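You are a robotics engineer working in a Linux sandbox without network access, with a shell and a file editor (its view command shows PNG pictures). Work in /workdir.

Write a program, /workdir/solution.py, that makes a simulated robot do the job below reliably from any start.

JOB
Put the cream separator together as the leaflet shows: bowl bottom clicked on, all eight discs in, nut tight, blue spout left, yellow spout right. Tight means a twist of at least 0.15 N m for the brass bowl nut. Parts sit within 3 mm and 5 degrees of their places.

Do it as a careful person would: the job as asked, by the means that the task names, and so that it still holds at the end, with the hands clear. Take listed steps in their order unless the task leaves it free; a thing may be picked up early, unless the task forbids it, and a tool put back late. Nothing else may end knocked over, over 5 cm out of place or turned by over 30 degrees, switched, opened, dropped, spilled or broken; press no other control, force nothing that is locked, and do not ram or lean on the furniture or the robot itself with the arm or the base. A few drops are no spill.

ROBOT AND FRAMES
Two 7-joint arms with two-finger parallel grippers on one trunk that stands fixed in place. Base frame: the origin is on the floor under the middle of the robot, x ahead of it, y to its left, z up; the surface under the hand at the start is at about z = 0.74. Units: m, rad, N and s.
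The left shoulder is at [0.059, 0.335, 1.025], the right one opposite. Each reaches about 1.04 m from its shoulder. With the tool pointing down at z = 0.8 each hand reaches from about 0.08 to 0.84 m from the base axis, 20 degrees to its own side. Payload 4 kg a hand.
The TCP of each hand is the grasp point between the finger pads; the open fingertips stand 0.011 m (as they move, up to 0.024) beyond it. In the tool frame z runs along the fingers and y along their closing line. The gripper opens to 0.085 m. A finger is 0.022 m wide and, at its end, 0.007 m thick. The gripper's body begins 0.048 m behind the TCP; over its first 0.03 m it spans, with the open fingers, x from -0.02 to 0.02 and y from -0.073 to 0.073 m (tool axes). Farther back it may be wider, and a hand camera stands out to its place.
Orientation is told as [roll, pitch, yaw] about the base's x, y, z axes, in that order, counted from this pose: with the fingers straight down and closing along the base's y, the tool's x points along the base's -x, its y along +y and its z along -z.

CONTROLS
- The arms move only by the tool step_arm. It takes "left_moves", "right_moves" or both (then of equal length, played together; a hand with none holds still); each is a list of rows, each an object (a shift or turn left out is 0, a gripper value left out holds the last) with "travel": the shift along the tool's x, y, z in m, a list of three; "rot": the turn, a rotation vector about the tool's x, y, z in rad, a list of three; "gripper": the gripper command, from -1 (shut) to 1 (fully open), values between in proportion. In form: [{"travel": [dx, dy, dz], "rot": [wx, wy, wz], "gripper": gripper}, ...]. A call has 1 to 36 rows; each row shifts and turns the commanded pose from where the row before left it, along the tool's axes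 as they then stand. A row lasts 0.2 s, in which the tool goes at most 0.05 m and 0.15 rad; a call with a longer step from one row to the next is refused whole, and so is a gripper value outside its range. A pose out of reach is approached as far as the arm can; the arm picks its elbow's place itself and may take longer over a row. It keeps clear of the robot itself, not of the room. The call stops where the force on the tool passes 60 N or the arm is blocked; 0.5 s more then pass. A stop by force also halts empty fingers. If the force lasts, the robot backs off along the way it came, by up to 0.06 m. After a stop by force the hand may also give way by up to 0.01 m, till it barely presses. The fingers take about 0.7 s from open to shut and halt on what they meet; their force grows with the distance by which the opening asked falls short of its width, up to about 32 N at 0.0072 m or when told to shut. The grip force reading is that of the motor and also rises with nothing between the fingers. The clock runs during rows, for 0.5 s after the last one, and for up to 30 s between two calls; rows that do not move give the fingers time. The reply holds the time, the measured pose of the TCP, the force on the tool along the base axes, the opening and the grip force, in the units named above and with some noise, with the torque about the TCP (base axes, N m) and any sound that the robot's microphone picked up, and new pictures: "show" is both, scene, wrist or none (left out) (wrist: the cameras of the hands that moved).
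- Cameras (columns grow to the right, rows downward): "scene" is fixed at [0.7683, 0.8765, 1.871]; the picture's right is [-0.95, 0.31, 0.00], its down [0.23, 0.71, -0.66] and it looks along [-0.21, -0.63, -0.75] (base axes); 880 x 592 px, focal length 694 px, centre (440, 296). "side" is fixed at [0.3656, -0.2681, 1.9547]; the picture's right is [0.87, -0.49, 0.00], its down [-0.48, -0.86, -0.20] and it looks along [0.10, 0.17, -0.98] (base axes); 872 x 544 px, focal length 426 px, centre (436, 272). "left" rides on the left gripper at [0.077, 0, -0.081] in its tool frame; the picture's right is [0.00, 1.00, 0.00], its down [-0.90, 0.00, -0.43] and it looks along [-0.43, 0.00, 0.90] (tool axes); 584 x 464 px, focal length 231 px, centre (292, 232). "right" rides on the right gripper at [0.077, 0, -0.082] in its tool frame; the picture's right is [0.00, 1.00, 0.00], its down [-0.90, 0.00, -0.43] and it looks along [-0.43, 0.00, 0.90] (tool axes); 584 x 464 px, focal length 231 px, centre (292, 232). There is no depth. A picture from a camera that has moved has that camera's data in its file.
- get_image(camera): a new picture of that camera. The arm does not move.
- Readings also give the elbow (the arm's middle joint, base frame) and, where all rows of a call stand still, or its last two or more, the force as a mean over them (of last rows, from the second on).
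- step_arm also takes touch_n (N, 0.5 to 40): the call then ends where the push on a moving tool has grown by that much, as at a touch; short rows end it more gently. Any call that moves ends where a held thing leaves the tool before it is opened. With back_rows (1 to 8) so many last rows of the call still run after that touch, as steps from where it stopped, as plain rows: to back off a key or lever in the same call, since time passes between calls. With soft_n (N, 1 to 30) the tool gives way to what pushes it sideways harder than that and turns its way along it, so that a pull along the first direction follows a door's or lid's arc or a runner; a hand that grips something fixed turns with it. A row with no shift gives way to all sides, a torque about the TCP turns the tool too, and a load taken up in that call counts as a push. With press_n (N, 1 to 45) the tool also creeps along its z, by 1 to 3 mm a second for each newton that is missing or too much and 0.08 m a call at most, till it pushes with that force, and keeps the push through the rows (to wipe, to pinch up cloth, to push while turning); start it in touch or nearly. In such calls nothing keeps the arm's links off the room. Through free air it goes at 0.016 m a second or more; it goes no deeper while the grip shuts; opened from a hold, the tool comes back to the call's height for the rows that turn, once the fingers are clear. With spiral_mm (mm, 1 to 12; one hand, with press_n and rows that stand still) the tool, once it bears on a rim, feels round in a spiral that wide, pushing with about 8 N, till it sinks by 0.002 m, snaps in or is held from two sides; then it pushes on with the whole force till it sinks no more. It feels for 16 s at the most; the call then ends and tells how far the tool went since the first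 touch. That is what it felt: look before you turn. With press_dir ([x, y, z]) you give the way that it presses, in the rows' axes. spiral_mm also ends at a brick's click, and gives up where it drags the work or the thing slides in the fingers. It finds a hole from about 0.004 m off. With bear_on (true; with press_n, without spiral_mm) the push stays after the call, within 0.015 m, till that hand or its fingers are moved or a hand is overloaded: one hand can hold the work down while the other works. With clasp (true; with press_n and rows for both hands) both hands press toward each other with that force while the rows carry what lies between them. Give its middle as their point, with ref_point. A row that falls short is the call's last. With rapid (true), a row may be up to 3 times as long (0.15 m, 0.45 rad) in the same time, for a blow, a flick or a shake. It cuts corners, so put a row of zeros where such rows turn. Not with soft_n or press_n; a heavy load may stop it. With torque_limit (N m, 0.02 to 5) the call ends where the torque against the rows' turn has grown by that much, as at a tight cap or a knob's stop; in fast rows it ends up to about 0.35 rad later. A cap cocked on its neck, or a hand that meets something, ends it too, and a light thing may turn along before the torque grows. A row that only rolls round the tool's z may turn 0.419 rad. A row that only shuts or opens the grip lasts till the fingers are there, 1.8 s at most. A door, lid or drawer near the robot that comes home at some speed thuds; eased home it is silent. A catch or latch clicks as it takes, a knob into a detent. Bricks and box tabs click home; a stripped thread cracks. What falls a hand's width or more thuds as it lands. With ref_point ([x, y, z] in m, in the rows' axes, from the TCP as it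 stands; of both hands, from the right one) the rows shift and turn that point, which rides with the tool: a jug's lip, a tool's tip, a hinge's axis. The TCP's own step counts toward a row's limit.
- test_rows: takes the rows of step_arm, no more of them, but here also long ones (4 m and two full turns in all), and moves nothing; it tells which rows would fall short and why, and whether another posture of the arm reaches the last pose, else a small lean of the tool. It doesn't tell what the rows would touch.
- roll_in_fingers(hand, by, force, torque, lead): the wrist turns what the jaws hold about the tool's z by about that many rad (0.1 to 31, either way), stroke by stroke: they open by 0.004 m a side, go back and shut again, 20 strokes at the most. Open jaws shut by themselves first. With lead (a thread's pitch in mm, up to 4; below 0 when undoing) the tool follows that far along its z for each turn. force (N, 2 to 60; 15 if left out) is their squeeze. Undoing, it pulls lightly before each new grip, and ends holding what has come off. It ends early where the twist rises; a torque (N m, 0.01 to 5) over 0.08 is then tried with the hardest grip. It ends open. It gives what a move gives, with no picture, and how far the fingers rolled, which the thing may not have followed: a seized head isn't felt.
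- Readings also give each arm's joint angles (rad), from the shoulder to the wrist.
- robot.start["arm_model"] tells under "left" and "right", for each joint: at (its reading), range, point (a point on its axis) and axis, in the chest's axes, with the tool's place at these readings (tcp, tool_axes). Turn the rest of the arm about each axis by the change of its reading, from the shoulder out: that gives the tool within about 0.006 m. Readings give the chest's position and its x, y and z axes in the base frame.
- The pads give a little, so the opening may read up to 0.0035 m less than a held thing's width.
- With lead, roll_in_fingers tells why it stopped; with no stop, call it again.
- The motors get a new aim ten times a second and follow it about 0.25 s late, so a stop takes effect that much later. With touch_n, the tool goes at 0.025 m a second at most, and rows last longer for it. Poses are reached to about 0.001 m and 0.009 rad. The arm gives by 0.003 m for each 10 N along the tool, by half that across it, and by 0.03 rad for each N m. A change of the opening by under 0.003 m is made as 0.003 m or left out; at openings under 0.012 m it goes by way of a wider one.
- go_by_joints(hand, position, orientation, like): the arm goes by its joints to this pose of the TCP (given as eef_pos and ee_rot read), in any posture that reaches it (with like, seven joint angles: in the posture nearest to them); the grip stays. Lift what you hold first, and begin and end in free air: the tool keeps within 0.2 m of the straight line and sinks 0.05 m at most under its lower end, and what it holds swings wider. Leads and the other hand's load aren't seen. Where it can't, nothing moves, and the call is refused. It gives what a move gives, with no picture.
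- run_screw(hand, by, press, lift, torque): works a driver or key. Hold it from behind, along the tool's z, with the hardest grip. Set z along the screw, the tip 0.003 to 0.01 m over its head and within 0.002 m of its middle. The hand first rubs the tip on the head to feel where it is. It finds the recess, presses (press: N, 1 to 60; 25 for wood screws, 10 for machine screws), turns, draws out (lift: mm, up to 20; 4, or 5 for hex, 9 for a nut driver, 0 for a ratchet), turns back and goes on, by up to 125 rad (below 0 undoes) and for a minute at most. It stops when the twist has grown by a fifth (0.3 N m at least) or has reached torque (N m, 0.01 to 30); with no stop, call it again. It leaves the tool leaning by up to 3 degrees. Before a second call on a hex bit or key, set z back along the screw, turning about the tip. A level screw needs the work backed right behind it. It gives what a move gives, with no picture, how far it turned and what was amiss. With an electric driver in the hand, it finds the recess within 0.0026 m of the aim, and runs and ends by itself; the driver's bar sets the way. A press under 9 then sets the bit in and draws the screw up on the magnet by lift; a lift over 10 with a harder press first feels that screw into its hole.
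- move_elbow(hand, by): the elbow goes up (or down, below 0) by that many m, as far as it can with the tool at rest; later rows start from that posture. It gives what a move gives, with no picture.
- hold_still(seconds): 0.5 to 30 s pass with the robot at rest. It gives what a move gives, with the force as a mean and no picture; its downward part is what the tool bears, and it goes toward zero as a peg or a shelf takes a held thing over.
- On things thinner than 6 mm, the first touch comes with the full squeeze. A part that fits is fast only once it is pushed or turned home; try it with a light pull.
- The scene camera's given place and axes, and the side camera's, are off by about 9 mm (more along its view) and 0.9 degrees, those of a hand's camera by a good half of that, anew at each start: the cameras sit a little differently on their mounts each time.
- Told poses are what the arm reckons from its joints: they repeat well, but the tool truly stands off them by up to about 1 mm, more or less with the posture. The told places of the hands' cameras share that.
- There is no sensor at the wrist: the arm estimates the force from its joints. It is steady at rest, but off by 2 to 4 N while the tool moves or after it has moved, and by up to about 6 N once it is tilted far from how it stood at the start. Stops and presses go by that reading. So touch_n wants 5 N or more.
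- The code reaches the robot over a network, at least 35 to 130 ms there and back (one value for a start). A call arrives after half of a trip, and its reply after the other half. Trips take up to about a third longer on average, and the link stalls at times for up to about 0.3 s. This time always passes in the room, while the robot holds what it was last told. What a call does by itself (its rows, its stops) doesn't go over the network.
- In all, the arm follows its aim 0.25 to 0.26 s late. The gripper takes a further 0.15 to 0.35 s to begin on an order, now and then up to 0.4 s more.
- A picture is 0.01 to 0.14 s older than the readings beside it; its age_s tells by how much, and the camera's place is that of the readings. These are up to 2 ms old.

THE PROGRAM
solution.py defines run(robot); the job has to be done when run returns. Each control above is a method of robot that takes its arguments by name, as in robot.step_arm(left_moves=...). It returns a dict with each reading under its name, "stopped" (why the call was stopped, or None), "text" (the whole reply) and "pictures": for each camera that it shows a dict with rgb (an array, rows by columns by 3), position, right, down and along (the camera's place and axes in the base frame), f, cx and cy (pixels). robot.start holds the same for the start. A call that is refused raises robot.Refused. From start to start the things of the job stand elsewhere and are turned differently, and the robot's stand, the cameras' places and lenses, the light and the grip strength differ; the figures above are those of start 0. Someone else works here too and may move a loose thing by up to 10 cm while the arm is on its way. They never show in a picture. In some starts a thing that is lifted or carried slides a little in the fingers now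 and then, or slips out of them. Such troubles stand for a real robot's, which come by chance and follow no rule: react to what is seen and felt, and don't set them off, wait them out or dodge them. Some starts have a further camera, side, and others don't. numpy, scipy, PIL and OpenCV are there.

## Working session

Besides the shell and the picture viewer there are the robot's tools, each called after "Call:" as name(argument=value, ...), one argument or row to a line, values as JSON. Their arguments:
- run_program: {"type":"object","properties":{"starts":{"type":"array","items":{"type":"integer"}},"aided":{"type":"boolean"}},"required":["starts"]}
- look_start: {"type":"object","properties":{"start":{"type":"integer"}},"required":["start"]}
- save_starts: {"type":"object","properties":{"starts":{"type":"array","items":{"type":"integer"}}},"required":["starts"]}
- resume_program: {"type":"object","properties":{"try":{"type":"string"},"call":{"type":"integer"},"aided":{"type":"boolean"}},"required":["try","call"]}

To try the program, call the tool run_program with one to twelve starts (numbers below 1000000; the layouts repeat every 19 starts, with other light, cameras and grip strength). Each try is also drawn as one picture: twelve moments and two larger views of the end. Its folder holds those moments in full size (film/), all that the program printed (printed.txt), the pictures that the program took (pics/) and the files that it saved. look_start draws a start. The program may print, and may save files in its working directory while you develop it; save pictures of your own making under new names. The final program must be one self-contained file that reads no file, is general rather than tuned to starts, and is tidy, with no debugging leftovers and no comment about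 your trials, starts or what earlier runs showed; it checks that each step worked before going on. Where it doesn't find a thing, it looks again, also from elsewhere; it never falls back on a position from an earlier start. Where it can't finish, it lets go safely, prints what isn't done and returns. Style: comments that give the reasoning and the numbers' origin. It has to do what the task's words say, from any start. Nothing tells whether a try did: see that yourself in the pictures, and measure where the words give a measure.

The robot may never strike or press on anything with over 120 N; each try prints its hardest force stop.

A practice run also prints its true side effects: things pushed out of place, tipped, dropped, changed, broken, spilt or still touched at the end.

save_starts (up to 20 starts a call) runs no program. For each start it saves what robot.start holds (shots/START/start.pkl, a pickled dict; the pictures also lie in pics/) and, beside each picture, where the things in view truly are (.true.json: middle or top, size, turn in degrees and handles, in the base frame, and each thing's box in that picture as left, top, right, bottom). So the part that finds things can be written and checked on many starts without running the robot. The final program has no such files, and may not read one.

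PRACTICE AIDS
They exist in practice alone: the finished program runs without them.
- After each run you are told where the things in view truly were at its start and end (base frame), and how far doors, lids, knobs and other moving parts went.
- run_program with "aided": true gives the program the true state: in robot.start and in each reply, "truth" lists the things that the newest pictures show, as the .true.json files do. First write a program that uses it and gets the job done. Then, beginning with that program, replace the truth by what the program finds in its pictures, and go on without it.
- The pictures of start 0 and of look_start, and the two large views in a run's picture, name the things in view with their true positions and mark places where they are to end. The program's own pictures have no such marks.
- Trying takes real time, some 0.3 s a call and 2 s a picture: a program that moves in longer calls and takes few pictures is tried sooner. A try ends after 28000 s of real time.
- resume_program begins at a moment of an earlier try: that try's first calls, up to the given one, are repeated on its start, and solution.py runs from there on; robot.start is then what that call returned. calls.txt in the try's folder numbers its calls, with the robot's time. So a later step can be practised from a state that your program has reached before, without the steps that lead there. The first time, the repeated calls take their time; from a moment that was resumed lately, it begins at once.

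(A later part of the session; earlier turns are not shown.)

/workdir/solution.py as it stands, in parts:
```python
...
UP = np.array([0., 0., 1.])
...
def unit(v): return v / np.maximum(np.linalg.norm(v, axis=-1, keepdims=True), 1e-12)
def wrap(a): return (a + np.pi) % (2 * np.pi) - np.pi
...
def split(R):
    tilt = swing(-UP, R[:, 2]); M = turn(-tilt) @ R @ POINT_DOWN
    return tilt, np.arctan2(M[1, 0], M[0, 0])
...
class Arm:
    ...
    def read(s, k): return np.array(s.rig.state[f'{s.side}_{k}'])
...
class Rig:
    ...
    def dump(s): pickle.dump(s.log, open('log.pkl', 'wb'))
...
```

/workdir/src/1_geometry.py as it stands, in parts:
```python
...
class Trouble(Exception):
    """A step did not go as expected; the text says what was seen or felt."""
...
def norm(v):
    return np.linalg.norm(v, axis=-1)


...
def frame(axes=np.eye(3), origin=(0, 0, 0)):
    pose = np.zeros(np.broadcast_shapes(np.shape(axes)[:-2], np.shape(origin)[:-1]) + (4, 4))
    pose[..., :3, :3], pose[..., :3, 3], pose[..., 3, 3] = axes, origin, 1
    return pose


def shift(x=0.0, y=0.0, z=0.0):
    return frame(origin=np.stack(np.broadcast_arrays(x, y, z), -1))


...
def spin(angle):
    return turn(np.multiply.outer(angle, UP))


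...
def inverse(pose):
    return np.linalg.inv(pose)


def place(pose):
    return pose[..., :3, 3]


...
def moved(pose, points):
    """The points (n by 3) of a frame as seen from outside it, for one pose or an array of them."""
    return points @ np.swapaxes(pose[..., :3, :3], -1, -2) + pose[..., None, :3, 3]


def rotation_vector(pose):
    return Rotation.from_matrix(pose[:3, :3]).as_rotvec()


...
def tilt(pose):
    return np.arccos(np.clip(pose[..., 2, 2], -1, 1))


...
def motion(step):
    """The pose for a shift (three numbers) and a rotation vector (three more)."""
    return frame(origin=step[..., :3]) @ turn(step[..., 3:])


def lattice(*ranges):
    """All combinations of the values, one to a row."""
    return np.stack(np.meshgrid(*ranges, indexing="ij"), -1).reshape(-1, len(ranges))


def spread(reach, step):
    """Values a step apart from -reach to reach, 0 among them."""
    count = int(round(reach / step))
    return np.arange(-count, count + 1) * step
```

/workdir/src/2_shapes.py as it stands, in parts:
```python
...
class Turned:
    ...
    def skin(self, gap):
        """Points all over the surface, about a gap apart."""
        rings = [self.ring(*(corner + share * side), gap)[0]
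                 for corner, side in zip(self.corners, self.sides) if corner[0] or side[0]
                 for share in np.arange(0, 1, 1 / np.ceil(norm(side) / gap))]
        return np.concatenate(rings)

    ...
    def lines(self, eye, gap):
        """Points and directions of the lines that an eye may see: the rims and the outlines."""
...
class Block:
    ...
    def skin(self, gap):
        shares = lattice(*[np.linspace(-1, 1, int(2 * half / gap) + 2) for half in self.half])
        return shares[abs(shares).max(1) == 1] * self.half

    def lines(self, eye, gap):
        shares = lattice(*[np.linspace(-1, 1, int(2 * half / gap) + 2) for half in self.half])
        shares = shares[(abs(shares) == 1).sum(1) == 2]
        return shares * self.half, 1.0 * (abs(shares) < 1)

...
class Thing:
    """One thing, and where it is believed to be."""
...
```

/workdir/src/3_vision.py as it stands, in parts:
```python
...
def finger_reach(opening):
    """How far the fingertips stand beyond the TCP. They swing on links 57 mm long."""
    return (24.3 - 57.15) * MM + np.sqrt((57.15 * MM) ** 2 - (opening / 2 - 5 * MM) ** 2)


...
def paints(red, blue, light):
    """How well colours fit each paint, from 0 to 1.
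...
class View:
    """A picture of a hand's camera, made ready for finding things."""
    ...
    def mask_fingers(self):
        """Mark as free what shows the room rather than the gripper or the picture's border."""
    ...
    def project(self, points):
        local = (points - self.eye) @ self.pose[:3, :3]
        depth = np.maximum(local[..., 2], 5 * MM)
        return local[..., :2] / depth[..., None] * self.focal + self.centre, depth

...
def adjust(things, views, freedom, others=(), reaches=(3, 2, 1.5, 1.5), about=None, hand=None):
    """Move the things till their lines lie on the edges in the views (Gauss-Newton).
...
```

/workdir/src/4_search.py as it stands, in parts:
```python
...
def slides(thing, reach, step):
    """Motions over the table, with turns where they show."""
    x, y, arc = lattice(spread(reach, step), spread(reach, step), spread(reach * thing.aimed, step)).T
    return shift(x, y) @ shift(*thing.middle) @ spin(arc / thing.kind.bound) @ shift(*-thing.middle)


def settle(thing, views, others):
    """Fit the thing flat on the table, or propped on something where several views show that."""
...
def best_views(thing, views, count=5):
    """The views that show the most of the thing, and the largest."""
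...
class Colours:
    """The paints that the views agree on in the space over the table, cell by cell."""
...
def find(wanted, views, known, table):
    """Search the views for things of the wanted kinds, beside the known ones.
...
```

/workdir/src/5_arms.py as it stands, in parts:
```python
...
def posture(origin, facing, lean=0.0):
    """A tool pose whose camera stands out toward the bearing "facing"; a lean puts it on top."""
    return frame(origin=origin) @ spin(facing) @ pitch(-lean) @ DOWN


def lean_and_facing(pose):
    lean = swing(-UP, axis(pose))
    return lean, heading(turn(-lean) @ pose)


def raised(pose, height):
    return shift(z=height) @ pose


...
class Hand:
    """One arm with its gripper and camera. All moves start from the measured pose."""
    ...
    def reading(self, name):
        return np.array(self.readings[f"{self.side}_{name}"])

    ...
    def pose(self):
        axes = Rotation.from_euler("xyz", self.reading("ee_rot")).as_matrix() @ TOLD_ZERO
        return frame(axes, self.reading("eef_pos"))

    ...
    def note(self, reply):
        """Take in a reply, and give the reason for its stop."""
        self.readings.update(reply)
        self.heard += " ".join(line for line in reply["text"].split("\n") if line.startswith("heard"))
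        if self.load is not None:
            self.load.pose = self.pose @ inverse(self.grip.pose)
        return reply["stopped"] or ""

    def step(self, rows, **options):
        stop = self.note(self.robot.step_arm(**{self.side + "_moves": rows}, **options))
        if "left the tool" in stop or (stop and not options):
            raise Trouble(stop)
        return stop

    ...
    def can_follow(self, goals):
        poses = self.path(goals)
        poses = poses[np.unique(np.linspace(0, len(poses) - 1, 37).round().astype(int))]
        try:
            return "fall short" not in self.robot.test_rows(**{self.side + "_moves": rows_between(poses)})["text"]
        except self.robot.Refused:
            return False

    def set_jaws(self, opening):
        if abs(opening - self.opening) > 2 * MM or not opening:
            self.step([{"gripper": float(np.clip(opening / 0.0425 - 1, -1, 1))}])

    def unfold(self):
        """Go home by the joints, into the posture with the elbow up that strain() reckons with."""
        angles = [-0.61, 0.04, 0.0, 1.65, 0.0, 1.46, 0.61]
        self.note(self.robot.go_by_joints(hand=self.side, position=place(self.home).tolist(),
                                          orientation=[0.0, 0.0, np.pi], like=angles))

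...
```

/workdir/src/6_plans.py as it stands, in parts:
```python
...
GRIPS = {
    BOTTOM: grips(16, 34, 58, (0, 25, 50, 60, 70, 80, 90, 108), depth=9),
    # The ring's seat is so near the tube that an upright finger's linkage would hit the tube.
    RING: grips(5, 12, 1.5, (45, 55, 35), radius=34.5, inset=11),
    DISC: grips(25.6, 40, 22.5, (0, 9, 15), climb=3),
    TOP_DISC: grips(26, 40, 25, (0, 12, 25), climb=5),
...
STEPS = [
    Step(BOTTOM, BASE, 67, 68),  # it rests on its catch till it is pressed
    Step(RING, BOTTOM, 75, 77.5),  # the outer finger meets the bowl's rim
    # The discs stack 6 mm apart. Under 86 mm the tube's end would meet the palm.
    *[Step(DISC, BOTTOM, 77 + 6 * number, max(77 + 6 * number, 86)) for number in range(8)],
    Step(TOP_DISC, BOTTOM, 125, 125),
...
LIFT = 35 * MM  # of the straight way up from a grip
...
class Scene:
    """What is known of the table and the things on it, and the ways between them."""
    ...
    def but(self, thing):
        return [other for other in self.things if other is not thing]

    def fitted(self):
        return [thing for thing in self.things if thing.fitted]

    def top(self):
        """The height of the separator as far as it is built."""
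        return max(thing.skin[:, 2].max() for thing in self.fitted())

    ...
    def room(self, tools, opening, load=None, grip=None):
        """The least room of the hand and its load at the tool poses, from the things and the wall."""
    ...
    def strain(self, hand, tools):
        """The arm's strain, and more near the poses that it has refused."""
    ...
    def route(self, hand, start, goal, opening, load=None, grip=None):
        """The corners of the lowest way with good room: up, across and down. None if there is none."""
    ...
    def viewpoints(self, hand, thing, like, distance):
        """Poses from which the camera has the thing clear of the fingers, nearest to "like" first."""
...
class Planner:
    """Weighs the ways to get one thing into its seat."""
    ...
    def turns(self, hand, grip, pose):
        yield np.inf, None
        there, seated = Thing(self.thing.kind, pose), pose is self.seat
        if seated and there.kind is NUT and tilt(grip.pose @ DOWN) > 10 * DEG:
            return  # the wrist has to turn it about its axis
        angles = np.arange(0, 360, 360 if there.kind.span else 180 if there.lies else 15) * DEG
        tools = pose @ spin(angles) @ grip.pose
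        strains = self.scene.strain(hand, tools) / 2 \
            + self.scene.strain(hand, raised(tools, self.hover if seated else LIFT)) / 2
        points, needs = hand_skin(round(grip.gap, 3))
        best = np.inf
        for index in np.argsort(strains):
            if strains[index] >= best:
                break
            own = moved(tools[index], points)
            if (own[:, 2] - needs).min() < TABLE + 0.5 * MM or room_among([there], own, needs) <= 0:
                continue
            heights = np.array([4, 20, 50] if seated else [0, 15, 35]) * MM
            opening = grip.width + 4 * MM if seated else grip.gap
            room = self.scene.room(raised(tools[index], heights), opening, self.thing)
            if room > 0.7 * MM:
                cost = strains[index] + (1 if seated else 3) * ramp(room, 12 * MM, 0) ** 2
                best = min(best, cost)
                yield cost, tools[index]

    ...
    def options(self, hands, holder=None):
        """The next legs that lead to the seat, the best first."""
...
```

```bash
cd /workdir && python3 - <<'E'
p='src/6_plans.py'; s=open(p).read()
s=s.replace("360 if there.kind.span else 180 if there.lies else 15","360 if there.kind.span else 15")
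open(p,'w').write(s)
E
cat > src/7_job.py <<'E'
# ---------------------------------------------------------------------------------------------
# The job
# ---------------------------------------------------------------------------------------------

# Where the left hand first looks from (x, y, z, facing and lean in degrees); the right one
# mirrors it. All are higher than the leaflet, the highest thing. The last two face sideways,
# which tells a shifted camera from shifted things.
SURVEY = [(0.36, 0.32, 1.04, 0, 10), (0.55, 0.44, 1.05, 15, 25), (0.56, 0.18, 1.05, -15, 25),
          (0.50, -0.02, 1.05, -30, 20), (0.48, 0.0, 1.04, -130, 5), (0.48, 0.02, 1.04, 70, 5)]
SURE = 0.42  # the least fit of a thing that counts as seen
NUT_TWIST = 0.4  # N m: well over the 0.15 asked for, and the fingers still hold it
THREAD = 1.5  # mm, the pitch of the nut


class Job:
    def __init__(self, robot):
        self.robot, readings = robot, dict(robot.start)
        self.hands = [Hand(robot, readings, side) for side in ("left", "right")]
        self.scene = None
        self.missing = []  # things that aren't where they were believed to be
        self.to_do = list(STEPS)

    # ----- Getting about -----

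    def go(self, hand, goal):
        """Take the hand to a pose by a way that is clear, with the other hand out of it."""
        for other in self.hands:
            if other is not hand and norm(place(other.pose) - place(other.home)) > 20 * MM:
                self.travel(other, other.home)
        self.travel(hand, goal)

    def travel(self, hand, goal):
        way = self.scene.route(hand, hand.pose, goal, hand.opening, hand.load, hand.grip)
        try:
            if way is None:
                raise Trouble(f"no clear way for the {hand.side} hand")
            hand.glide(*way, step=0.03 if hand.load else 0.045)
        except Trouble as trouble:
            if "left the tool" not in str(trouble):
                self.scene.refused.append((hand, goal))
            raise

    def look_at(self, hand, thing, like, distance=0.17):
        for tool in islice(self.scene.viewpoints(hand, thing, like, distance + thing.kind.bound / 2), 6):
            way = self.scene.route(hand, hand.pose, tool, hand.opening)
            if way and hand.can_follow(way):
                self.go(hand, tool)
                return hand.look()
        raise Trouble(f"the {hand.side} hand can't get a view of the {thing.kind.name}")

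    # ----- Finding things -----

    def survey(self):
        """Find the table, the things on it, and how the hand cameras truly sit."""
        for hand in self.hands:
            hand.unfold()
        views = []
        for hand in self.hands:
            for x, y, z, facing, lean in SURVEY:
                hand.glide(posture((x, hand.sign * y, z), hand.sign * facing * DEG, lean * DEG))
                views.append(hand.look())
            hand.glide(raised(hand.pose, 0.04), hand.home)
        table = Colours(views).table()
        for hand in self.hands:
            own = [view for view in views if view.hand is hand]
            own.sort(key=lambda view: -np.sum(view.paints["green"][view.free], dtype=float))
            base = next((found for view in own for found in find([BASE], [view], [], table)), None)
            if base is None:
                raise Trouble(f"the {hand.side} camera doesn't show the base")
            adjust([base], own, [0.02, 0.02, 0, 0, 0, 0], reaches=(28, 10, 4, 2), hand=hand)
            for view in own:
                view.mask_fingers()
        table = Colours(views).table()
        wanted = [BASE, LEAFLET, STAND, REST] + [step.kind for step in STEPS]
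        things = find(wanted, views, [], table)
        for hand in self.hands:
            marks = [replace(thing) for thing in things if not thing.lies and thing.kind not in (RING, LEAFLET)]
            adjust(marks, [view for view in views if view.hand is hand], [3 * MM, 3 * MM, 0, 0, 0, 0],
                   marks, (4, 2, 1.5, 1.5), hand=hand)
        self.scene = Scene(table, things)
        for thing in things:
            wanted.remove(thing.kind)
            thing.fitted = thing.kind is BASE
            settle(thing, best_views(thing, views, 8), things)
        if BASE in wanted:
            raise Trouble("the base isn't to be seen")
        self.missing = [Thing(kind, self.scene.seat(STEPS[0], 0)) for kind in wanted if kind in GRIPS]

    def search(self):
        """Look for what is missing: first where it was, then all over the table."""
        middle, views = self.scene.table.mean(0), []
        spots = [np.r_[middle + (corner - middle) * share, TABLE]
                 for corner in self.scene.table for share in (0.25, 0.6)]
        last = place(self.missing[0].pose) * (1, 1, 0) + TABLE * UP
        spots = [last, last] + sorted(spots, key=lambda spot: norm(spot - last))
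        for number, spot in enumerate(spots):
            hand = min(self.hands, key=lambda hand: norm(spot - hand.shoulder))
            hand.set_jaws(0.085 if hand.pose[2, 3] > self.scene.top() + 0.03 else hand.opening)
            like = posture(spot, np.arctan2(*(spot - hand.shoulder)[1::-1]) + (-1) ** number * 70 * DEG, 15 * DEG)
            try:
                views.append(self.look_at(hand, Thing(NUT, frame(origin=spot)), like, 0.3))
            except Trouble:
                continue
            if len(views) < 2:
                continue
            for thing in find([thing.kind for thing in self.missing], views, self.scene.things, self.scene.table):
                settle(thing, best_views(thing, views), self.scene.things)
                self.scene.things.append(thing)
                self.missing.remove(next(other for other in self.missing if other.kind is thing.kind))
            if not self.missing:
                return
        raise Trouble("not found: " + ", ".join(thing.kind.name for thing in self.missing))

    def lose(self, thing):
        self.scene.things.remove(thing)
        self.missing.append(thing)

    def inspect(self, hand, thing, like):
        """Look at the thing from near by and correct its pose; its neighbours must be in place too."""
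        views, others = [self.look_at(hand, thing, like)], self.scene.but(thing)
        if thing.propped:  # one view doesn't tell its height and tilt
            views.append(self.look_at(hand, thing, spin(70 * DEG) @ posture((0, 0, 0), lean_and_facing(like)[1])))
        match(thing, views, others, slides(thing, 9 * MM, 1.5 * MM), soft=True)
        settle(thing, views, others)
        if match(thing, views, others) < SURE:
            self.lose(thing)
        for other in others:
            if other.kind in GRIPS and not other.fitted and norm(other.middle - thing.middle) < 0.2:
                rest, view = self.scene.but(other), views[0]
                pixels = view.project(other.skin)[0]
                if view.read(view.free, pixels).all() and len(view.lines(other, rest)[0]) > 3 * FEW \
                        and match(replace(other), [view], rest, slides(other, 4 * MM, MM)) < 0.3:
                    self.lose(other)
        if self.missing:
            raise Trouble("not where it was: " + ", ".join(thing.kind.name for thing in self.missing))

    def find_in_fingers(self, hand, view):
        """Correct the grip by the picture. A part may slide along the pads and turn between them."""
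        load, others = hand.load, self.scene.but(hand.load)
        load.pose = view.tool @ inverse(hand.grip.pose)
        pads = view.tool @ shift(z=finger_reach(hand.opening) - 5 * MM)
        slips = lattice(spread(6 * MM, 2 * MM), [0], spread(9 * MM, 3 * MM), [0], spread(24 * DEG, 3 * DEG), [0])
        fits = []
        for start in (np.eye(4)[None], pads @ motion(slips) @ inverse(pads)):
            trial = replace(load)
            match(trial, [view], others, start, soft=True)
            adjust([trial], [view], [2 * MM, 0.7 * MM, MM, 2 * DEG, 3 * DEG, DEG], others, (5, 3, 2, 1.5, 1.5), pads)
            fits.append((match(trial, [view], others) + (0 if fits else 0.03), trial.pose))
        fit, load.pose = max(fits, key=lambda pair: pair[0])
        hand.grip = replace(hand.grip, pose=inverse(load.pose) @ view.tool)
        if fit < 0.33:
            raise Trouble(f"the {load.kind.name} isn't seen in the fingers")

    def find_host(self, view, step):
        """Correct the separator's place as this arm, standing so, sees it."""
        host = next(thing for thing in self.scene.fitted() if thing.kind is step.host)
        seen = replace(host)
        adjust([seen], [view], [1.5 * MM, 1.5 * MM, 0, 0, 0, 0], self.scene.but(host), (4, 2, 1.5, 1.5))
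        if match(seen, [view], self.scene.but(host)) > 0.3:
            change = seen.pose @ inverse(host.pose)
            for thing in self.scene.fitted():
                thing.pose = change @ thing.pose

    # ----- Handling -----

    def choose(self, thing, step, holder=None):
        """The best leg whose way is clear and within the arm's reach."""
        for leg in Planner(self.scene, thing, step).options(self.hands, holder):
            hand, grip = leg.hand, replace(leg.grip, pose=inverse(thing.pose) @ leg.start)
            lifted = leg.start if holder else raised(leg.start, LIFT)
            way = self.scene.route(hand, lifted, raised(leg.end, leg.hover), grip.width, thing, grip)
            lead = [] if holder else [raised(leg.start, 3 * LIFT), leg.start, lifted]
            if way and hand.can_follow(lead + way + [leg.end]):
                return leg
        raise Trouble(f"no way found to bring the {thing.kind.name} to its place")

    def take(self, thing, step):
        leg, planned = self.choose(thing, step), thing.pose
        hand = leg.hand
        self.inspect(hand, thing, leg.start)
        if norm(thing.skin - moved(planned, thing.kind.skin)).max() > 4 * MM:
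            return None  # the plan doesn't hold for where it truly is
        tool = thing.pose @ inverse(planned) @ leg.start
        hand.set_jaws(leg.grip.gap)
        self.go(hand, raised(tool, LIFT))
        hand.hit(raised(tool, LIFT))
        if hand.glide(raised(tool, 3 * MM), step=0.01, touch_n=15):
            raise Trouble(f"the fingers met something on the way to the {thing.kind.name}")
        hand.hit(tool)
        hand.set_jaws(0)
        if not max(leg.grip.width - 3.5 * MM, 0.5 * MM) < hand.opening < leg.grip.width + 4 * MM:
            hand.set_jaws(leg.grip.gap)
            raise Trouble(f"the fingers didn't shut on the {thing.kind.name}")
        hand.load, hand.grip = thing, replace(leg.grip, pose=inverse(thing.pose) @ hand.pose)
        thing.propped = False
        hand.glide(raised(hand.pose, LIFT), step=0.012)
        self.find_in_fingers(hand, hand.look())
        return hand

    def let_go(self, hand, rise=LIFT):
        gap, hand.load, hand.grip = hand.grip.gap, None, None
        hand.set_jaws(gap)
        hand.glide(raised(hand.pose, 8 * MM), raised(hand.pose, rise), step=0.012)

    def lower(self, hand, height, beyond):
        """Lower the load till its foot is at the height, or a little beyond; tell if it met something."""
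        # 2 mm a row keeps the push under 10 N more, though a stop comes a quarter second late.
        way = place(hand.load.pose)[2] - height + beyond
        return hand.glide(raised(hand.pose, -way), step=2 * MM if way < 0.04 else 4 * MM, touch_n=7)

    def feel_in(self, hand, force=8):
        """Push down lightly and feel round till the load finds its way in."""
        down = hand.pose[:3, :3].T @ -UP
        hand.step([{}] * 2, press_n=force, spiral_mm=4, press_dir=down.tolist())

    def bring(self, hand, step):
        """Carry the load to its seat, or to a stop on the table; tell whether it is the seat."""
        load = hand.load
        leg = self.choose(load, step, hand)
        goal = leg.end @ inverse(hand.grip.pose)
        if not leg.final:
            self.go(hand, raised(leg.end, LIFT))
            self.find_in_fingers(hand, hand.look())
            hand.hit(raised(goal @ hand.grip.pose, LIFT / 2))
            self.lower(hand, place(goal)[2], 3 * MM)
            self.let_go(hand)
            load.pose = goal
            return False

        # A little to the side, the camera sees the load and its seat in one picture.
        hover = raised(leg.end, leg.hover)
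        away = unit((place(goal) - place(hover @ hand.camera)) * (1, 1, 0))
        for share in (1, 0.5, 0):
            aside = shift(*away * share * (norm(load.kind.skin[:, :2]).max() + 15 * MM)) @ hover
            if hand.strain(aside) < 2 and self.scene.room(aside, hand.opening, load, hand.grip) > 5 * MM:
                break
        self.go(hand, aside)
        view = hand.look()
        self.find_in_fingers(hand, view)
        self.find_host(view, step)
        goal = frame(goal[:3, :3], place(self.scene.seat(step, step.stop)))
        hover = raised(goal @ hand.grip.pose, leg.hover)
        if norm(rotation_vector(inverse(view.tool) @ hover)) > 6 * DEG:
            raise Trouble(f"the {load.kind.name} has turned in the fingers")
        hand.hit(hover)

        height = place(goal)[2]
        beyond = 0 if step.kind is DISC and step.stop > step.seat else 3 * MM
        for _ in range(4):
            if place(load.pose)[2] > height + 35 * MM and not self.lower(hand, height + 10 * MM, 0):
                continue
            touched = place(load.pose)[2] > height + 35 * MM or self.lower(hand, height, beyond)
            if not touched or place(load.pose)[2] < height + 2.5 * MM:
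                return True
            self.feel_in(hand)
            if place(load.pose)[2] < height + 2.5 * MM:
                return True
        raise Trouble(f"the {load.kind.name} stays {(place(load.pose)[2] - height) / MM:.0f} mm too high")

    def click(self, hand, thing):
        """Press the bowl bottom's tube with shut fingertips till its catch is heard to take."""
        if "snap" in hand.heard:
            return
        end = moved(thing.pose, UP[None] * BOTTOM.height)[0] + finger_reach(0) * UP
        tools = posture(end, np.arange(12) * 30 * DEG)
        hand, tool = min(product(self.hands, tools), key=lambda pair: self.scene.strain(pair[0], raised(pair[1], 0.02)))
        view = self.look_at(hand, thing, tool)
        self.find_host(view, STEPS[1])
        tool = frame(tool[:3, :3], np.r_[place(thing.pose)[:2], end[2]])
        hand.set_jaws(0)
        self.go(hand, raised(tool, 0.02))
        hand.hit(raised(tool, 0.01))
        hand.heard = ""
        hand.glide(raised(tool, -4 * MM), step=2 * MM, touch_n=7)
        for force in (20, 30, 38, 45):
            if "snap" not in hand.heard:
                hand.step([{}] * 6, press_n=force)
        hand.glide(raised(hand.pose, LIFT), step=0.012)
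        if "snap" not in hand.heard:
            raise Trouble("the bowl bottom didn't click")

    def tighten(self, hand, step):
        """Run the nut down its thread till the wrist feels the twist."""
        middle, gap = place(hand.load.pose)[:2], hand.grip.gap
        hand.load = hand.grip = None
        for _ in range(6):
            stop = hand.note(self.robot.roll_in_fingers(hand=hand.side, by=4 * np.pi, force=15,
                                                        torque=NUT_TWIST, lead=THREAD))
            if stop:
                break
            # The fingertips may sink by two turns' lead in a call, and must stay clear of the hood.
            height = TABLE + (step.seat + 2 + 2 * THREAD) * MM + finger_reach(2 * 14.7 * MM)
            hand.hit(posture((*middle, height), lean_and_facing(hand.pose)[1]))
        hand.glide(raised(hand.pose, LIFT), step=0.012)
        if "torque asked for" not in stop:
            raise Trouble(f"the nut didn't get tight: {stop}")

    def check(self, hand, thing, step):
        """Look whether the thing sits in its seat."""
        view = self.look_at(hand, thing, hand.pose)
        thing.fitted = False
        others = self.scene.but(thing)
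        seat = thing.pose
        match(thing, [view], others, shift(z=np.arange(-2, 12) * MM))
        adjust([thing], [view], [0.7 * MM, 0.7 * MM, 3 * MM, 3 * DEG, 3 * DEG, 5 * DEG * thing.aimed], others)
        fit = match(thing, [view], others)
        thing.pose, thing.fitted = seat, True

    def attempt(self, step):
        """Go on with the step from how things stand; tell whether it is done."""
        hand = next((hand for hand in self.hands if hand.load), None)
        if hand is None:
            if self.missing:
                self.search()
            loose = [thing for thing in self.scene.things if thing.kind is step.kind and not thing.fitted]
            hand = self.take(min(loose, key=lambda thing: norm(thing.middle - place(self.scene.seat(step, 0)))), step)
            if hand is None:
                return False
        thing, hand.heard = hand.load, ""
        if not self.bring(hand, step):
            return False
        if step.kind is NUT:
            self.tighten(hand, step)
        else:
            self.let_go(hand)
        thing.pose, thing.fitted = self.scene.seat(step, step.seat), True
        if step.kind is BOTTOM:
            self.click(hand, thing)
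            hand = min(self.hands, key=lambda hand: norm(place(hand.pose) - thing.middle))
        self.check(hand, thing, step)
        return True

    def recover(self, step):
        """After trouble: see what the fingers still hold, and get them into free air."""
        for hand in self.hands:
            if hand.load:
                hand.note(self.robot.hold_still(seconds=0.5))
                if hand.opening < max(hand.grip.width - 4 * MM, 0.5 * MM):
                    self.lose(hand.load)
                    hand.load = hand.grip = None
            if hand.pose[2, 3] < TABLE + 0.1:
                hand.glide(raised(hand.pose, LIFT))

    def assemble(self):
        self.survey()
        while self.to_do:
            step = self.to_do[0]
            for _ in range(8):
                try:
                    if self.attempt(step):
                        break
                except Trouble as trouble:
                    print(f"{step.kind.name}: {trouble}")
                    self.recover(step)
            else:
                raise Trouble(f"the {step.kind.name} wouldn't go in")
            self.to_do.pop(0)
        for hand in self.hands:
            self.travel(hand, hand.home)


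def run(robot):
    job = Job(robot)
    try:
        job.assemble()
        print("The separator is put together.")
    except Trouble as trouble:
        print(f"Gave up: {trouble}. Not done: " + ", ".join(step.kind.name for step in job.to_do))
E
cat > dev/wrap.py <<'E'


# ===== dev wrapper =====
import pickle, time, traceback, sys
np.set_printoptions(precision=1, suppress=True, linewidth=200)
_LOGF = open('dev.txt', 'w'); _T0 = time.time(); _V = []; _J = []
def D(*a): print('[%d|%d]' % (_J[0].hands[0].readings.get('t', 0), time.time() - _T0), *a, file=_LOGF, flush=True)
def desc(p):
    l, f = lean_and_facing(p); return '(%.3f,%.3f,%.3f f%d l%d)' % (*place(p), f / DEG, norm(l) / DEG)
_NAMES = {'rubber ring': RING, 'top disc': TOP_DISC, 'separator disc': DISC, 'hood': HOOD, 'blue': BLUE, 'yellow': YELLOW, 'chamber': CHAMBER, 'red float': FLOAT, 'tank': TANK, 'nut': NUT, 'plug': PLUG, 'bottom': BOTTOM}
_TR = [[]]
def terr(th):
    best = None
    for t in _TR[0]:
        k = next((k for n, k in _NAMES.items() if n in t['name']), None)
        if k is th.kind and 'centre' in t:
            c = moved(th.pose, (th.kind.middle + [.0275 * (k.span > 0), 0, 0])[None])[0]; e = c - t['centre']
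            if best is None or norm(e) < norm(best[0]): best = e, t
    return 'no truth' if best is None else 'err %s tilt %.1f/%s' % (best[0] / MM, tilt(th.pose) / DEG, best[1].get('tilt'))
_look = Hand.look
def look(self):
    r = self.robot.get_image(camera=self.side); _TR[0] = r.get('truth', []); p = r['pictures'][self.side]
    v = View(p, self); v.n = len(_V)
    _V.append(dict(side=self.side, picture=dict(p, rgb=cv2.imencode('.png', p['rgb'])[1]), st={k: x for k, x in self.readings.items() if k.startswith(self.side)}, truth=_TR[0], by=sys._getframe(1).f_code.co_name + '<' + sys._getframe(2).f_code.co_name,
                   things=[(t.kind.name, t.pose.copy(), t.fitted, t is self.load) for t in (_J[0].scene.things if _J[0].scene else [])], mount=self.mount, camera=self.camera, brown=self.brown))
    return v
Hand.look = look
def hook(cls, name, after):
    f = getattr(cls, name)
    def g(self, *a, **k):
        r = f(self, *a, **k); after(self, r, *a, **k); return r
    setattr(cls, name, g)
_match = match; _M = [0]
def match(*a, **k):
    _M[0] = _match(*a, **k); _M[1:] = [a[0].pose.copy()]; return _M[0]
def fitnow(th, v): return '%.2f v%d' % (_match(replace(th), [v], _J[0].scene.but(th)), v.n)
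hook(Job, 'survey', lambda s, r: D('survey', [(place(h.mount) / MM, rotation_vector(h.mount) / DEG * 10) for h in s.hands], 'missing', [t.kind.name for t in s.missing], 'propped', [t.kind.name for t in s.scene.things if t.propped], 'base', place(s.scene.fitted()[0].pose) / MM, 'n', len(s.scene.things)))
hook(Job, 'choose', lambda s, r, th, st, holder=None: D('  held' if holder else th.kind.name.upper(), r.hand.side, 'c%.1f' % r.cost, desc(r.start), desc(r.end), 'seat' if r.final else 'STOP'))
hook(Job, 'inspect', lambda s, r, h, th, like: D('  inspect v%d' % (len(_V) - 1), terr(th)))
hook(Job, 'find_in_fingers', lambda s, r, h, v: D('  fingers', fitnow(h.load, v), terr(h.load), 'op %.1f' % (h.opening / MM)))
_fh = Job.find_host
def fh(s, v, st):
    b = place(s.scene.fitted()[0].pose).copy(); _fh(s, v, st); a = place(s.scene.fitted()[0].pose); D('  host %.2f' % _M[0], 'moved', (a - b)[:2] / MM, 'at', a[:2] / MM)
Job.find_host = fh
def off(h): return (place(h.load.pose) - place(_J[0].scene.seat(_J[0].to_do[0], 0))) / MM if h.load else ''
hook(Job, 'lower', lambda s, r, h, *a: D('  lower', 'TOUCH' if r else '', off(h), h.reading('wrist_force')))
hook(Job, 'feel_in', lambda s, r, h, *a: D('  SPIRAL', off(h), h.readings['stopped'] and h.readings['stopped'][:70]))
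hook(Job, 'check', lambda s, r, h, th, st: D('  check %.2f v%d' % (_M[0], len(_V) - 1), 'off', (moved(_M[1], th.kind.middle[None])[0] - th.middle) / MM, 'tilt %.1f' % (tilt(_M[1]) / DEG), 'seat', terr(th)))
hook(Job, 'search', lambda s, r: D('  FOUND', [(t.kind.name, t.middle / MM, round(tilt(t.pose) / DEG), t.propped) for t in s.scene.things[-1:]]))
hook(Job, 'click', lambda s, r, *a: D('  click'))
hook(Hand, 'can_follow', lambda s, r, g: r or D('  CANNOT follow', s.side, [desc(p) for p in g]))
def noted(s, r, reply):
    x = [l[:150] for l in reply['text'].split('\n') if l.startswith(('heard', 'fingers rolled')) or ('stopped' in l and 'as was asked' not in l and 'sank' not in l)]
    if x: D('    ', x)
hook(Hand, 'note', noted)
_print = print
def print(*a, **k):
    _print(*a, **k)
    if 'file' not in k: D('!!', *a)
_glide = Hand.glide; _E = []
def glide(s, *g, **k):
    d = norm(place(g[-1]) - place(s.pose)); r = _glide(s, *g, **k); e = inverse(g[-1]) @ s.pose
    if not r: _E.append((d / MM, norm(place(e)) / MM, norm(rotation_vector(e)) / DEG))
    return r
Hand.glide = glide
_init = Job.__init__
def init(s, robot): _init(s, robot); _J.append(s)
Job.__init__ = init
_run = run
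def run(robot):
    try: _run(robot)
    except BaseException: D(traceback.format_exc()); _print(traceback.format_exc()[-600:])
    finally:
        pickle.dump(_V, open('views.pkl', 'wb')); pickle.dump(_E, open('errs.pkl', 'wb'))
E
cat > dev/build.sh <<'E'
#!/bin/sh
# usage: build.sh [dev [extra.py]]
cd /workdir
cat src/[1-9]_*.py > solution.py
if [ "$1" = dev ]; then cat dev/wrap.py $2 >> solution.py; fi
python3 -m py_compile solution.py && rm -rf __pycache__
E
chmod +x dev/build.sh; cat > dev/x_short.py <<'E'
del STEPS[4:]
_sv=Job.survey
def sv(s):
    global STEPS
    keep=STEPS; STEPS=_ALL; _sv(s); STEPS=keep
Job.survey=sv
E
sed -i '1i _ALL=list(STEPS)' dev/x_short.py; dev/build.sh dev dev/x_short.py; wc solution.py
```

```text
 1583  9794 78533 solution.py
```

Call:
run_program(
  starts=[29,30,31],
  aided=true,
)

```text
start 29: the program ran to its end; ended at 135 s after 66 calls; force stops 0; side effects: none; picture: runs/015_start29/film.png
truly, at the start (base frame, m): red rubber ring middle [0.539, 0.54, 0.742], turned 115.0 degrees; separator disc middle [0.293, 0.143, 0.753], turned 0.0 degrees; separator disc middle [0.287, 0.265, 0.753], turned -91.0 degrees; separator disc middle [0.318, 0.375, 0.753], turned -111.0 degrees; separator disc middle [0.31, 0.52, 0.753], turned -11.0 degrees; separator disc middle [0.399, 0.131, 0.753], turned 23.0 degrees; separator disc middle [0.405, 0.288, 0.753], turned -90.0 degrees; separator disc middle [0.411, 0.391, 0.753], turned -92.0 degrees; separator disc middle [0.41, 0.493, 0.753], turned -86.0 degrees; white top disc middle [0.605, 0.331, 0.758], turned 177.0 degrees; separator bowl hood middle [0.489, 0.304, 0.784], turned -87.0 degrees; blue skim spout middle [0.34, -0.114, 0.786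], turned -86.0 degrees; yellow cream spout middle [0.39, -0.332, 0.756], turned 11.0 degrees; white float chamber middle [0.578, -0.144, 0.76], turned -108.0 degrees; red float middle [0.707, -0.025, 0.75], turned 149.0 degrees; steel milk tank middle [0.636, -0.348, 0.773], turned 92.0 degrees
truly, at the end (base frame, m): red rubber ring middle [0.539, 0.54, 0.742], turned 115.0 degrees; separator disc middle [0.293, 0.143, 0.753], turned 0.0 degrees; separator disc middle [0.287, 0.265, 0.753], turned -91.0 degrees; separator disc middle [0.318, 0.375, 0.753], turned -111.0 degrees; separator disc middle [0.31, 0.52, 0.753], turned -11.0 degrees; separator disc middle [0.399, 0.131, 0.753], turned 23.0 degrees; separator disc middle [0.405, 0.288, 0.753], turned -90.0 degrees; separator disc middle [0.411, 0.391, 0.753], turned -92.0 degrees; separator disc middle [0.41, 0.493, 0.753], turned -86.0 degrees; white top disc middle [0.605, 0.331, 0.758], turned 177.0 degrees; separator bowl hood middle [0.489, 0.304, 0.784], turned -87.0 degrees; blue skim spout middle [0.34, -0.114, 0.786], turned -86.0 degrees; yellow cream spout middle [0.39, -0.332, 0.756], turned 11.0 degrees; white float chamber middle [0.578, -0.144, 0.76], turned -108.0 degrees; red float middle [0.707, -0.025, 0.75], turned 149.0 degrees; steel milk tank middle [0.636, -0.348, 0.773], turned 92.0 degrees
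bowl bottom: the left arm fell short
Traceback (most recent call last):
  File "solution.py", line 1573, in run
    try: _run(robot)
         ~~~~^^^^^^^
  File "solution.py", line 1499, in run
    job.assemble()
    ~~~~~~~~~~~~^^
  File "solution.py", line 1484, in assemble
    if self.attempt(step):
       ~~~~~~~~~~~~^^^^^^
  File "solution.py", line 1450, in attempt
    hand = self.take(min(loose, key=lambda thing: norm(thing.middle - place(self.scene.seat(step, 0)))), step)
                     ~~~^^^^^^^^^^^^^^^^^^^^^^^^^^^^^^^^^^^^^^^^^^^^^^^^^^^^^^^^^^^^^^^^^^^^^^^^^^^^^^^
ValueError: min() iterable argument is empty

start 30: the program ran to its end; ended at 136 s after 65 calls; force stops 0; side effects: none; picture: runs/015_start30/film.png
truly, at the start (base frame, m): red rubber ring middle [0.651, 0.507, 0.742], turned 108.0 degrees; separator disc middle [0.438, 0.099, 0.753], turned 47.0 degrees; separator disc middle [0.464, 0.19, 0.753], turned -92.0 degrees; separator disc middle [0.477, 0.286, 0.753], turned -2.0 degrees; separator disc middle [0.444, 0.542, 0.753], turned -174.0 degrees; separator disc middle [0.558, 0.118, 0.753], turned -34.0 degrees; separator disc middle [0.628, 0.225, 0.753], turned -97.0 degrees; separator disc middle [0.555, 0.331, 0.753], turned -90.0 degrees; separator disc middle [0.482, 0.435, 0.753], turned -128.0 degrees; white top disc middle [0.74, 0.327, 0.758], turned -165.0 degrees; separator bowl hood middle [0.775, 0.456, 0.784], turned -144.0 degrees; blue skim spout middle [0.483, -0.177, 0.786], turned -79.0 degrees; yellow cream spout middle [0.502, -0.464, 0.756], turned 24.0 degrees; white float chamber middle [0.67, -0.185, 0.76], turned -82.0 degrees; red float middle [0.809, -0.058, 0.75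], turned -179.0 degrees; steel milk tank middle [0.709, -0.354, 0.773], turned -99.0 degrees
truly, at the end (base frame, m): red rubber ring middle [0.651, 0.507, 0.742], turned 108.0 degrees; separator disc middle [0.438, 0.099, 0.753], turned 47.0 degrees; separator disc middle [0.464, 0.19, 0.753], turned -92.0 degrees; separator disc middle [0.477, 0.286, 0.753], turned -2.0 degrees; separator disc middle [0.444, 0.542, 0.753], turned -174.0 degrees; separator disc middle [0.558, 0.118, 0.753], turned -34.0 degrees; separator disc middle [0.628, 0.225, 0.753], turned -97.0 degrees; separator disc middle [0.555, 0.331, 0.753], turned -90.0 degrees; separator disc middle [0.482, 0.435, 0.753], turned -128.0 degrees; white top disc middle [0.74, 0.327, 0.758], turned -165.0 degrees; separator bowl hood middle [0.775, 0.456, 0.784], turned -144.0 degrees; blue skim spout middle [0.483, -0.177, 0.786], turned -79.0 degrees; yellow cream spout middle [0.502, -0.464, 0.756], turned 24.0 degrees; white float chamber middle [0.67, -0.185, 0.76], turned -82.0 degrees; red float middle [0.809, -0.058, 0.75], turned -179.0 degrees; steel milk tank middle [0.709, -0.354, 0.773], turned -99.0 degrees
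bowl bottom: the left arm fell short
Traceback (most recent call last):
  File "solution.py", line 1573, in run
    try: _run(robot)
         ~~~~^^^^^^^
  File "solution.py", line 1499, in run
    job.assemble()
    ~~~~~~~~~~~~^^
  File "solution.py", line 1484, in assemble
    if self.attempt(step):
       ~~~~~~~~~~~~^^^^^^
  File "solution.py", line 1450, in attempt
    hand = self.take(min(loose, key=lambda thing: norm(thing.middle - place(self.scene.seat(step, 0)))), step)
                     ~~~^^^^^^^^^^^^^^^^^^^^^^^^^^^^^^^^^^^^^^^^^^^^^^^^^^^^^^^^^^^^^^^^^^^^^^^^^^^^^^^
ValueError: min() iterable argument is empty

start 31: the program ran to its end; ended at 376 s after 179 calls; force stops 0; side effects: none; picture: runs/015_start31/film.png
truly, at the start (base frame, m): red rubber ring middle [0.667, 0.288, 0.742], turned 84.0 degrees; separator disc middle [0.384, 0.028, 0.753], turned -103.0 degrees; separator disc middle [0.338, 0.168, 0.753], turned -158.0 degrees; separator disc middle [0.332, 0.27, 0.753], turned -79.0 degrees; separator disc middle [0.362, 0.413, 0.753], turned 69.0 degrees; separator disc middle [0.474, 0.04, 0.753], turned -173.0 degrees; separator disc middle [0.436, 0.147, 0.753], turned -89.0 degrees; separator disc middle [0.449, 0.281, 0.753], turned -91.0 degrees; separator disc middle [0.573, 0.394, 0.753], turned 168.0 degrees; white top disc middle [0.648, 0.184, 0.758], turned -78.0 degrees; separator bowl hood middle [0.547, 0.188, 0.784], turned -85.0 degrees; blue skim spout middle [0.366, -0.251, 0.786], turned -36.0 degrees; yellow cream spout middle [0.415, -0.476, 0.756], turned 25.0 degrees; white float chamber middle [0.564, -0.258, 0.76], turned -16.0 degrees; red float middle [0.686, -0.088, 0.75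], turned 76.0 degrees; steel milk tank middle [0.609, -0.522, 0.773], turned -91.0 degrees
truly, at the end (base frame, m): red rubber ring middle [0.667, 0.288, 0.742], turned 84.0 degrees; separator disc middle [0.384, 0.028, 0.753], turned -103.0 degrees; separator disc middle [0.338, 0.168, 0.753], turned -158.0 degrees; separator disc middle [0.332, 0.27, 0.753], turned -79.0 degrees; separator disc middle [0.362, 0.413, 0.753], turned 69.0 degrees; separator disc middle [0.474, 0.04, 0.753], turned -173.0 degrees; separator disc middle [0.436, 0.147, 0.753], turned -89.0 degrees; separator disc middle [0.449, 0.281, 0.753], turned -91.0 degrees; separator disc middle [0.573, 0.394, 0.753], turned 168.0 degrees; white top disc middle [0.648, 0.184, 0.758], turned -78.0 degrees; separator bowl hood middle [0.547, 0.188, 0.784], turned -85.0 degrees; blue skim spout middle [0.366, -0.251, 0.786], turned -36.0 degrees; yellow cream spout middle [0.415, -0.476, 0.756], turned 25.0 degrees; white float chamber middle [0.564, -0.258, 0.76], turned -16.0 degrees; red float middle [0.686, -0.088, 0.75], turned 76.0 degrees; steel milk tank middle [0.609, -0.522, 0.773], turned -91.0 degrees
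bowl bottom: not found: plug
bowl bottom: not found: plug
bowl bottom: not found: plug
bowl bottom: not found: plug
bowl bottom: not found: plug
bowl bottom: not found: plug
bowl bottom: not found: plug
bowl bottom: not found: plug
Gave up: the bowl bottom wouldn't go in. Not done: bowl bottom, rubber ring, disc, disc
```

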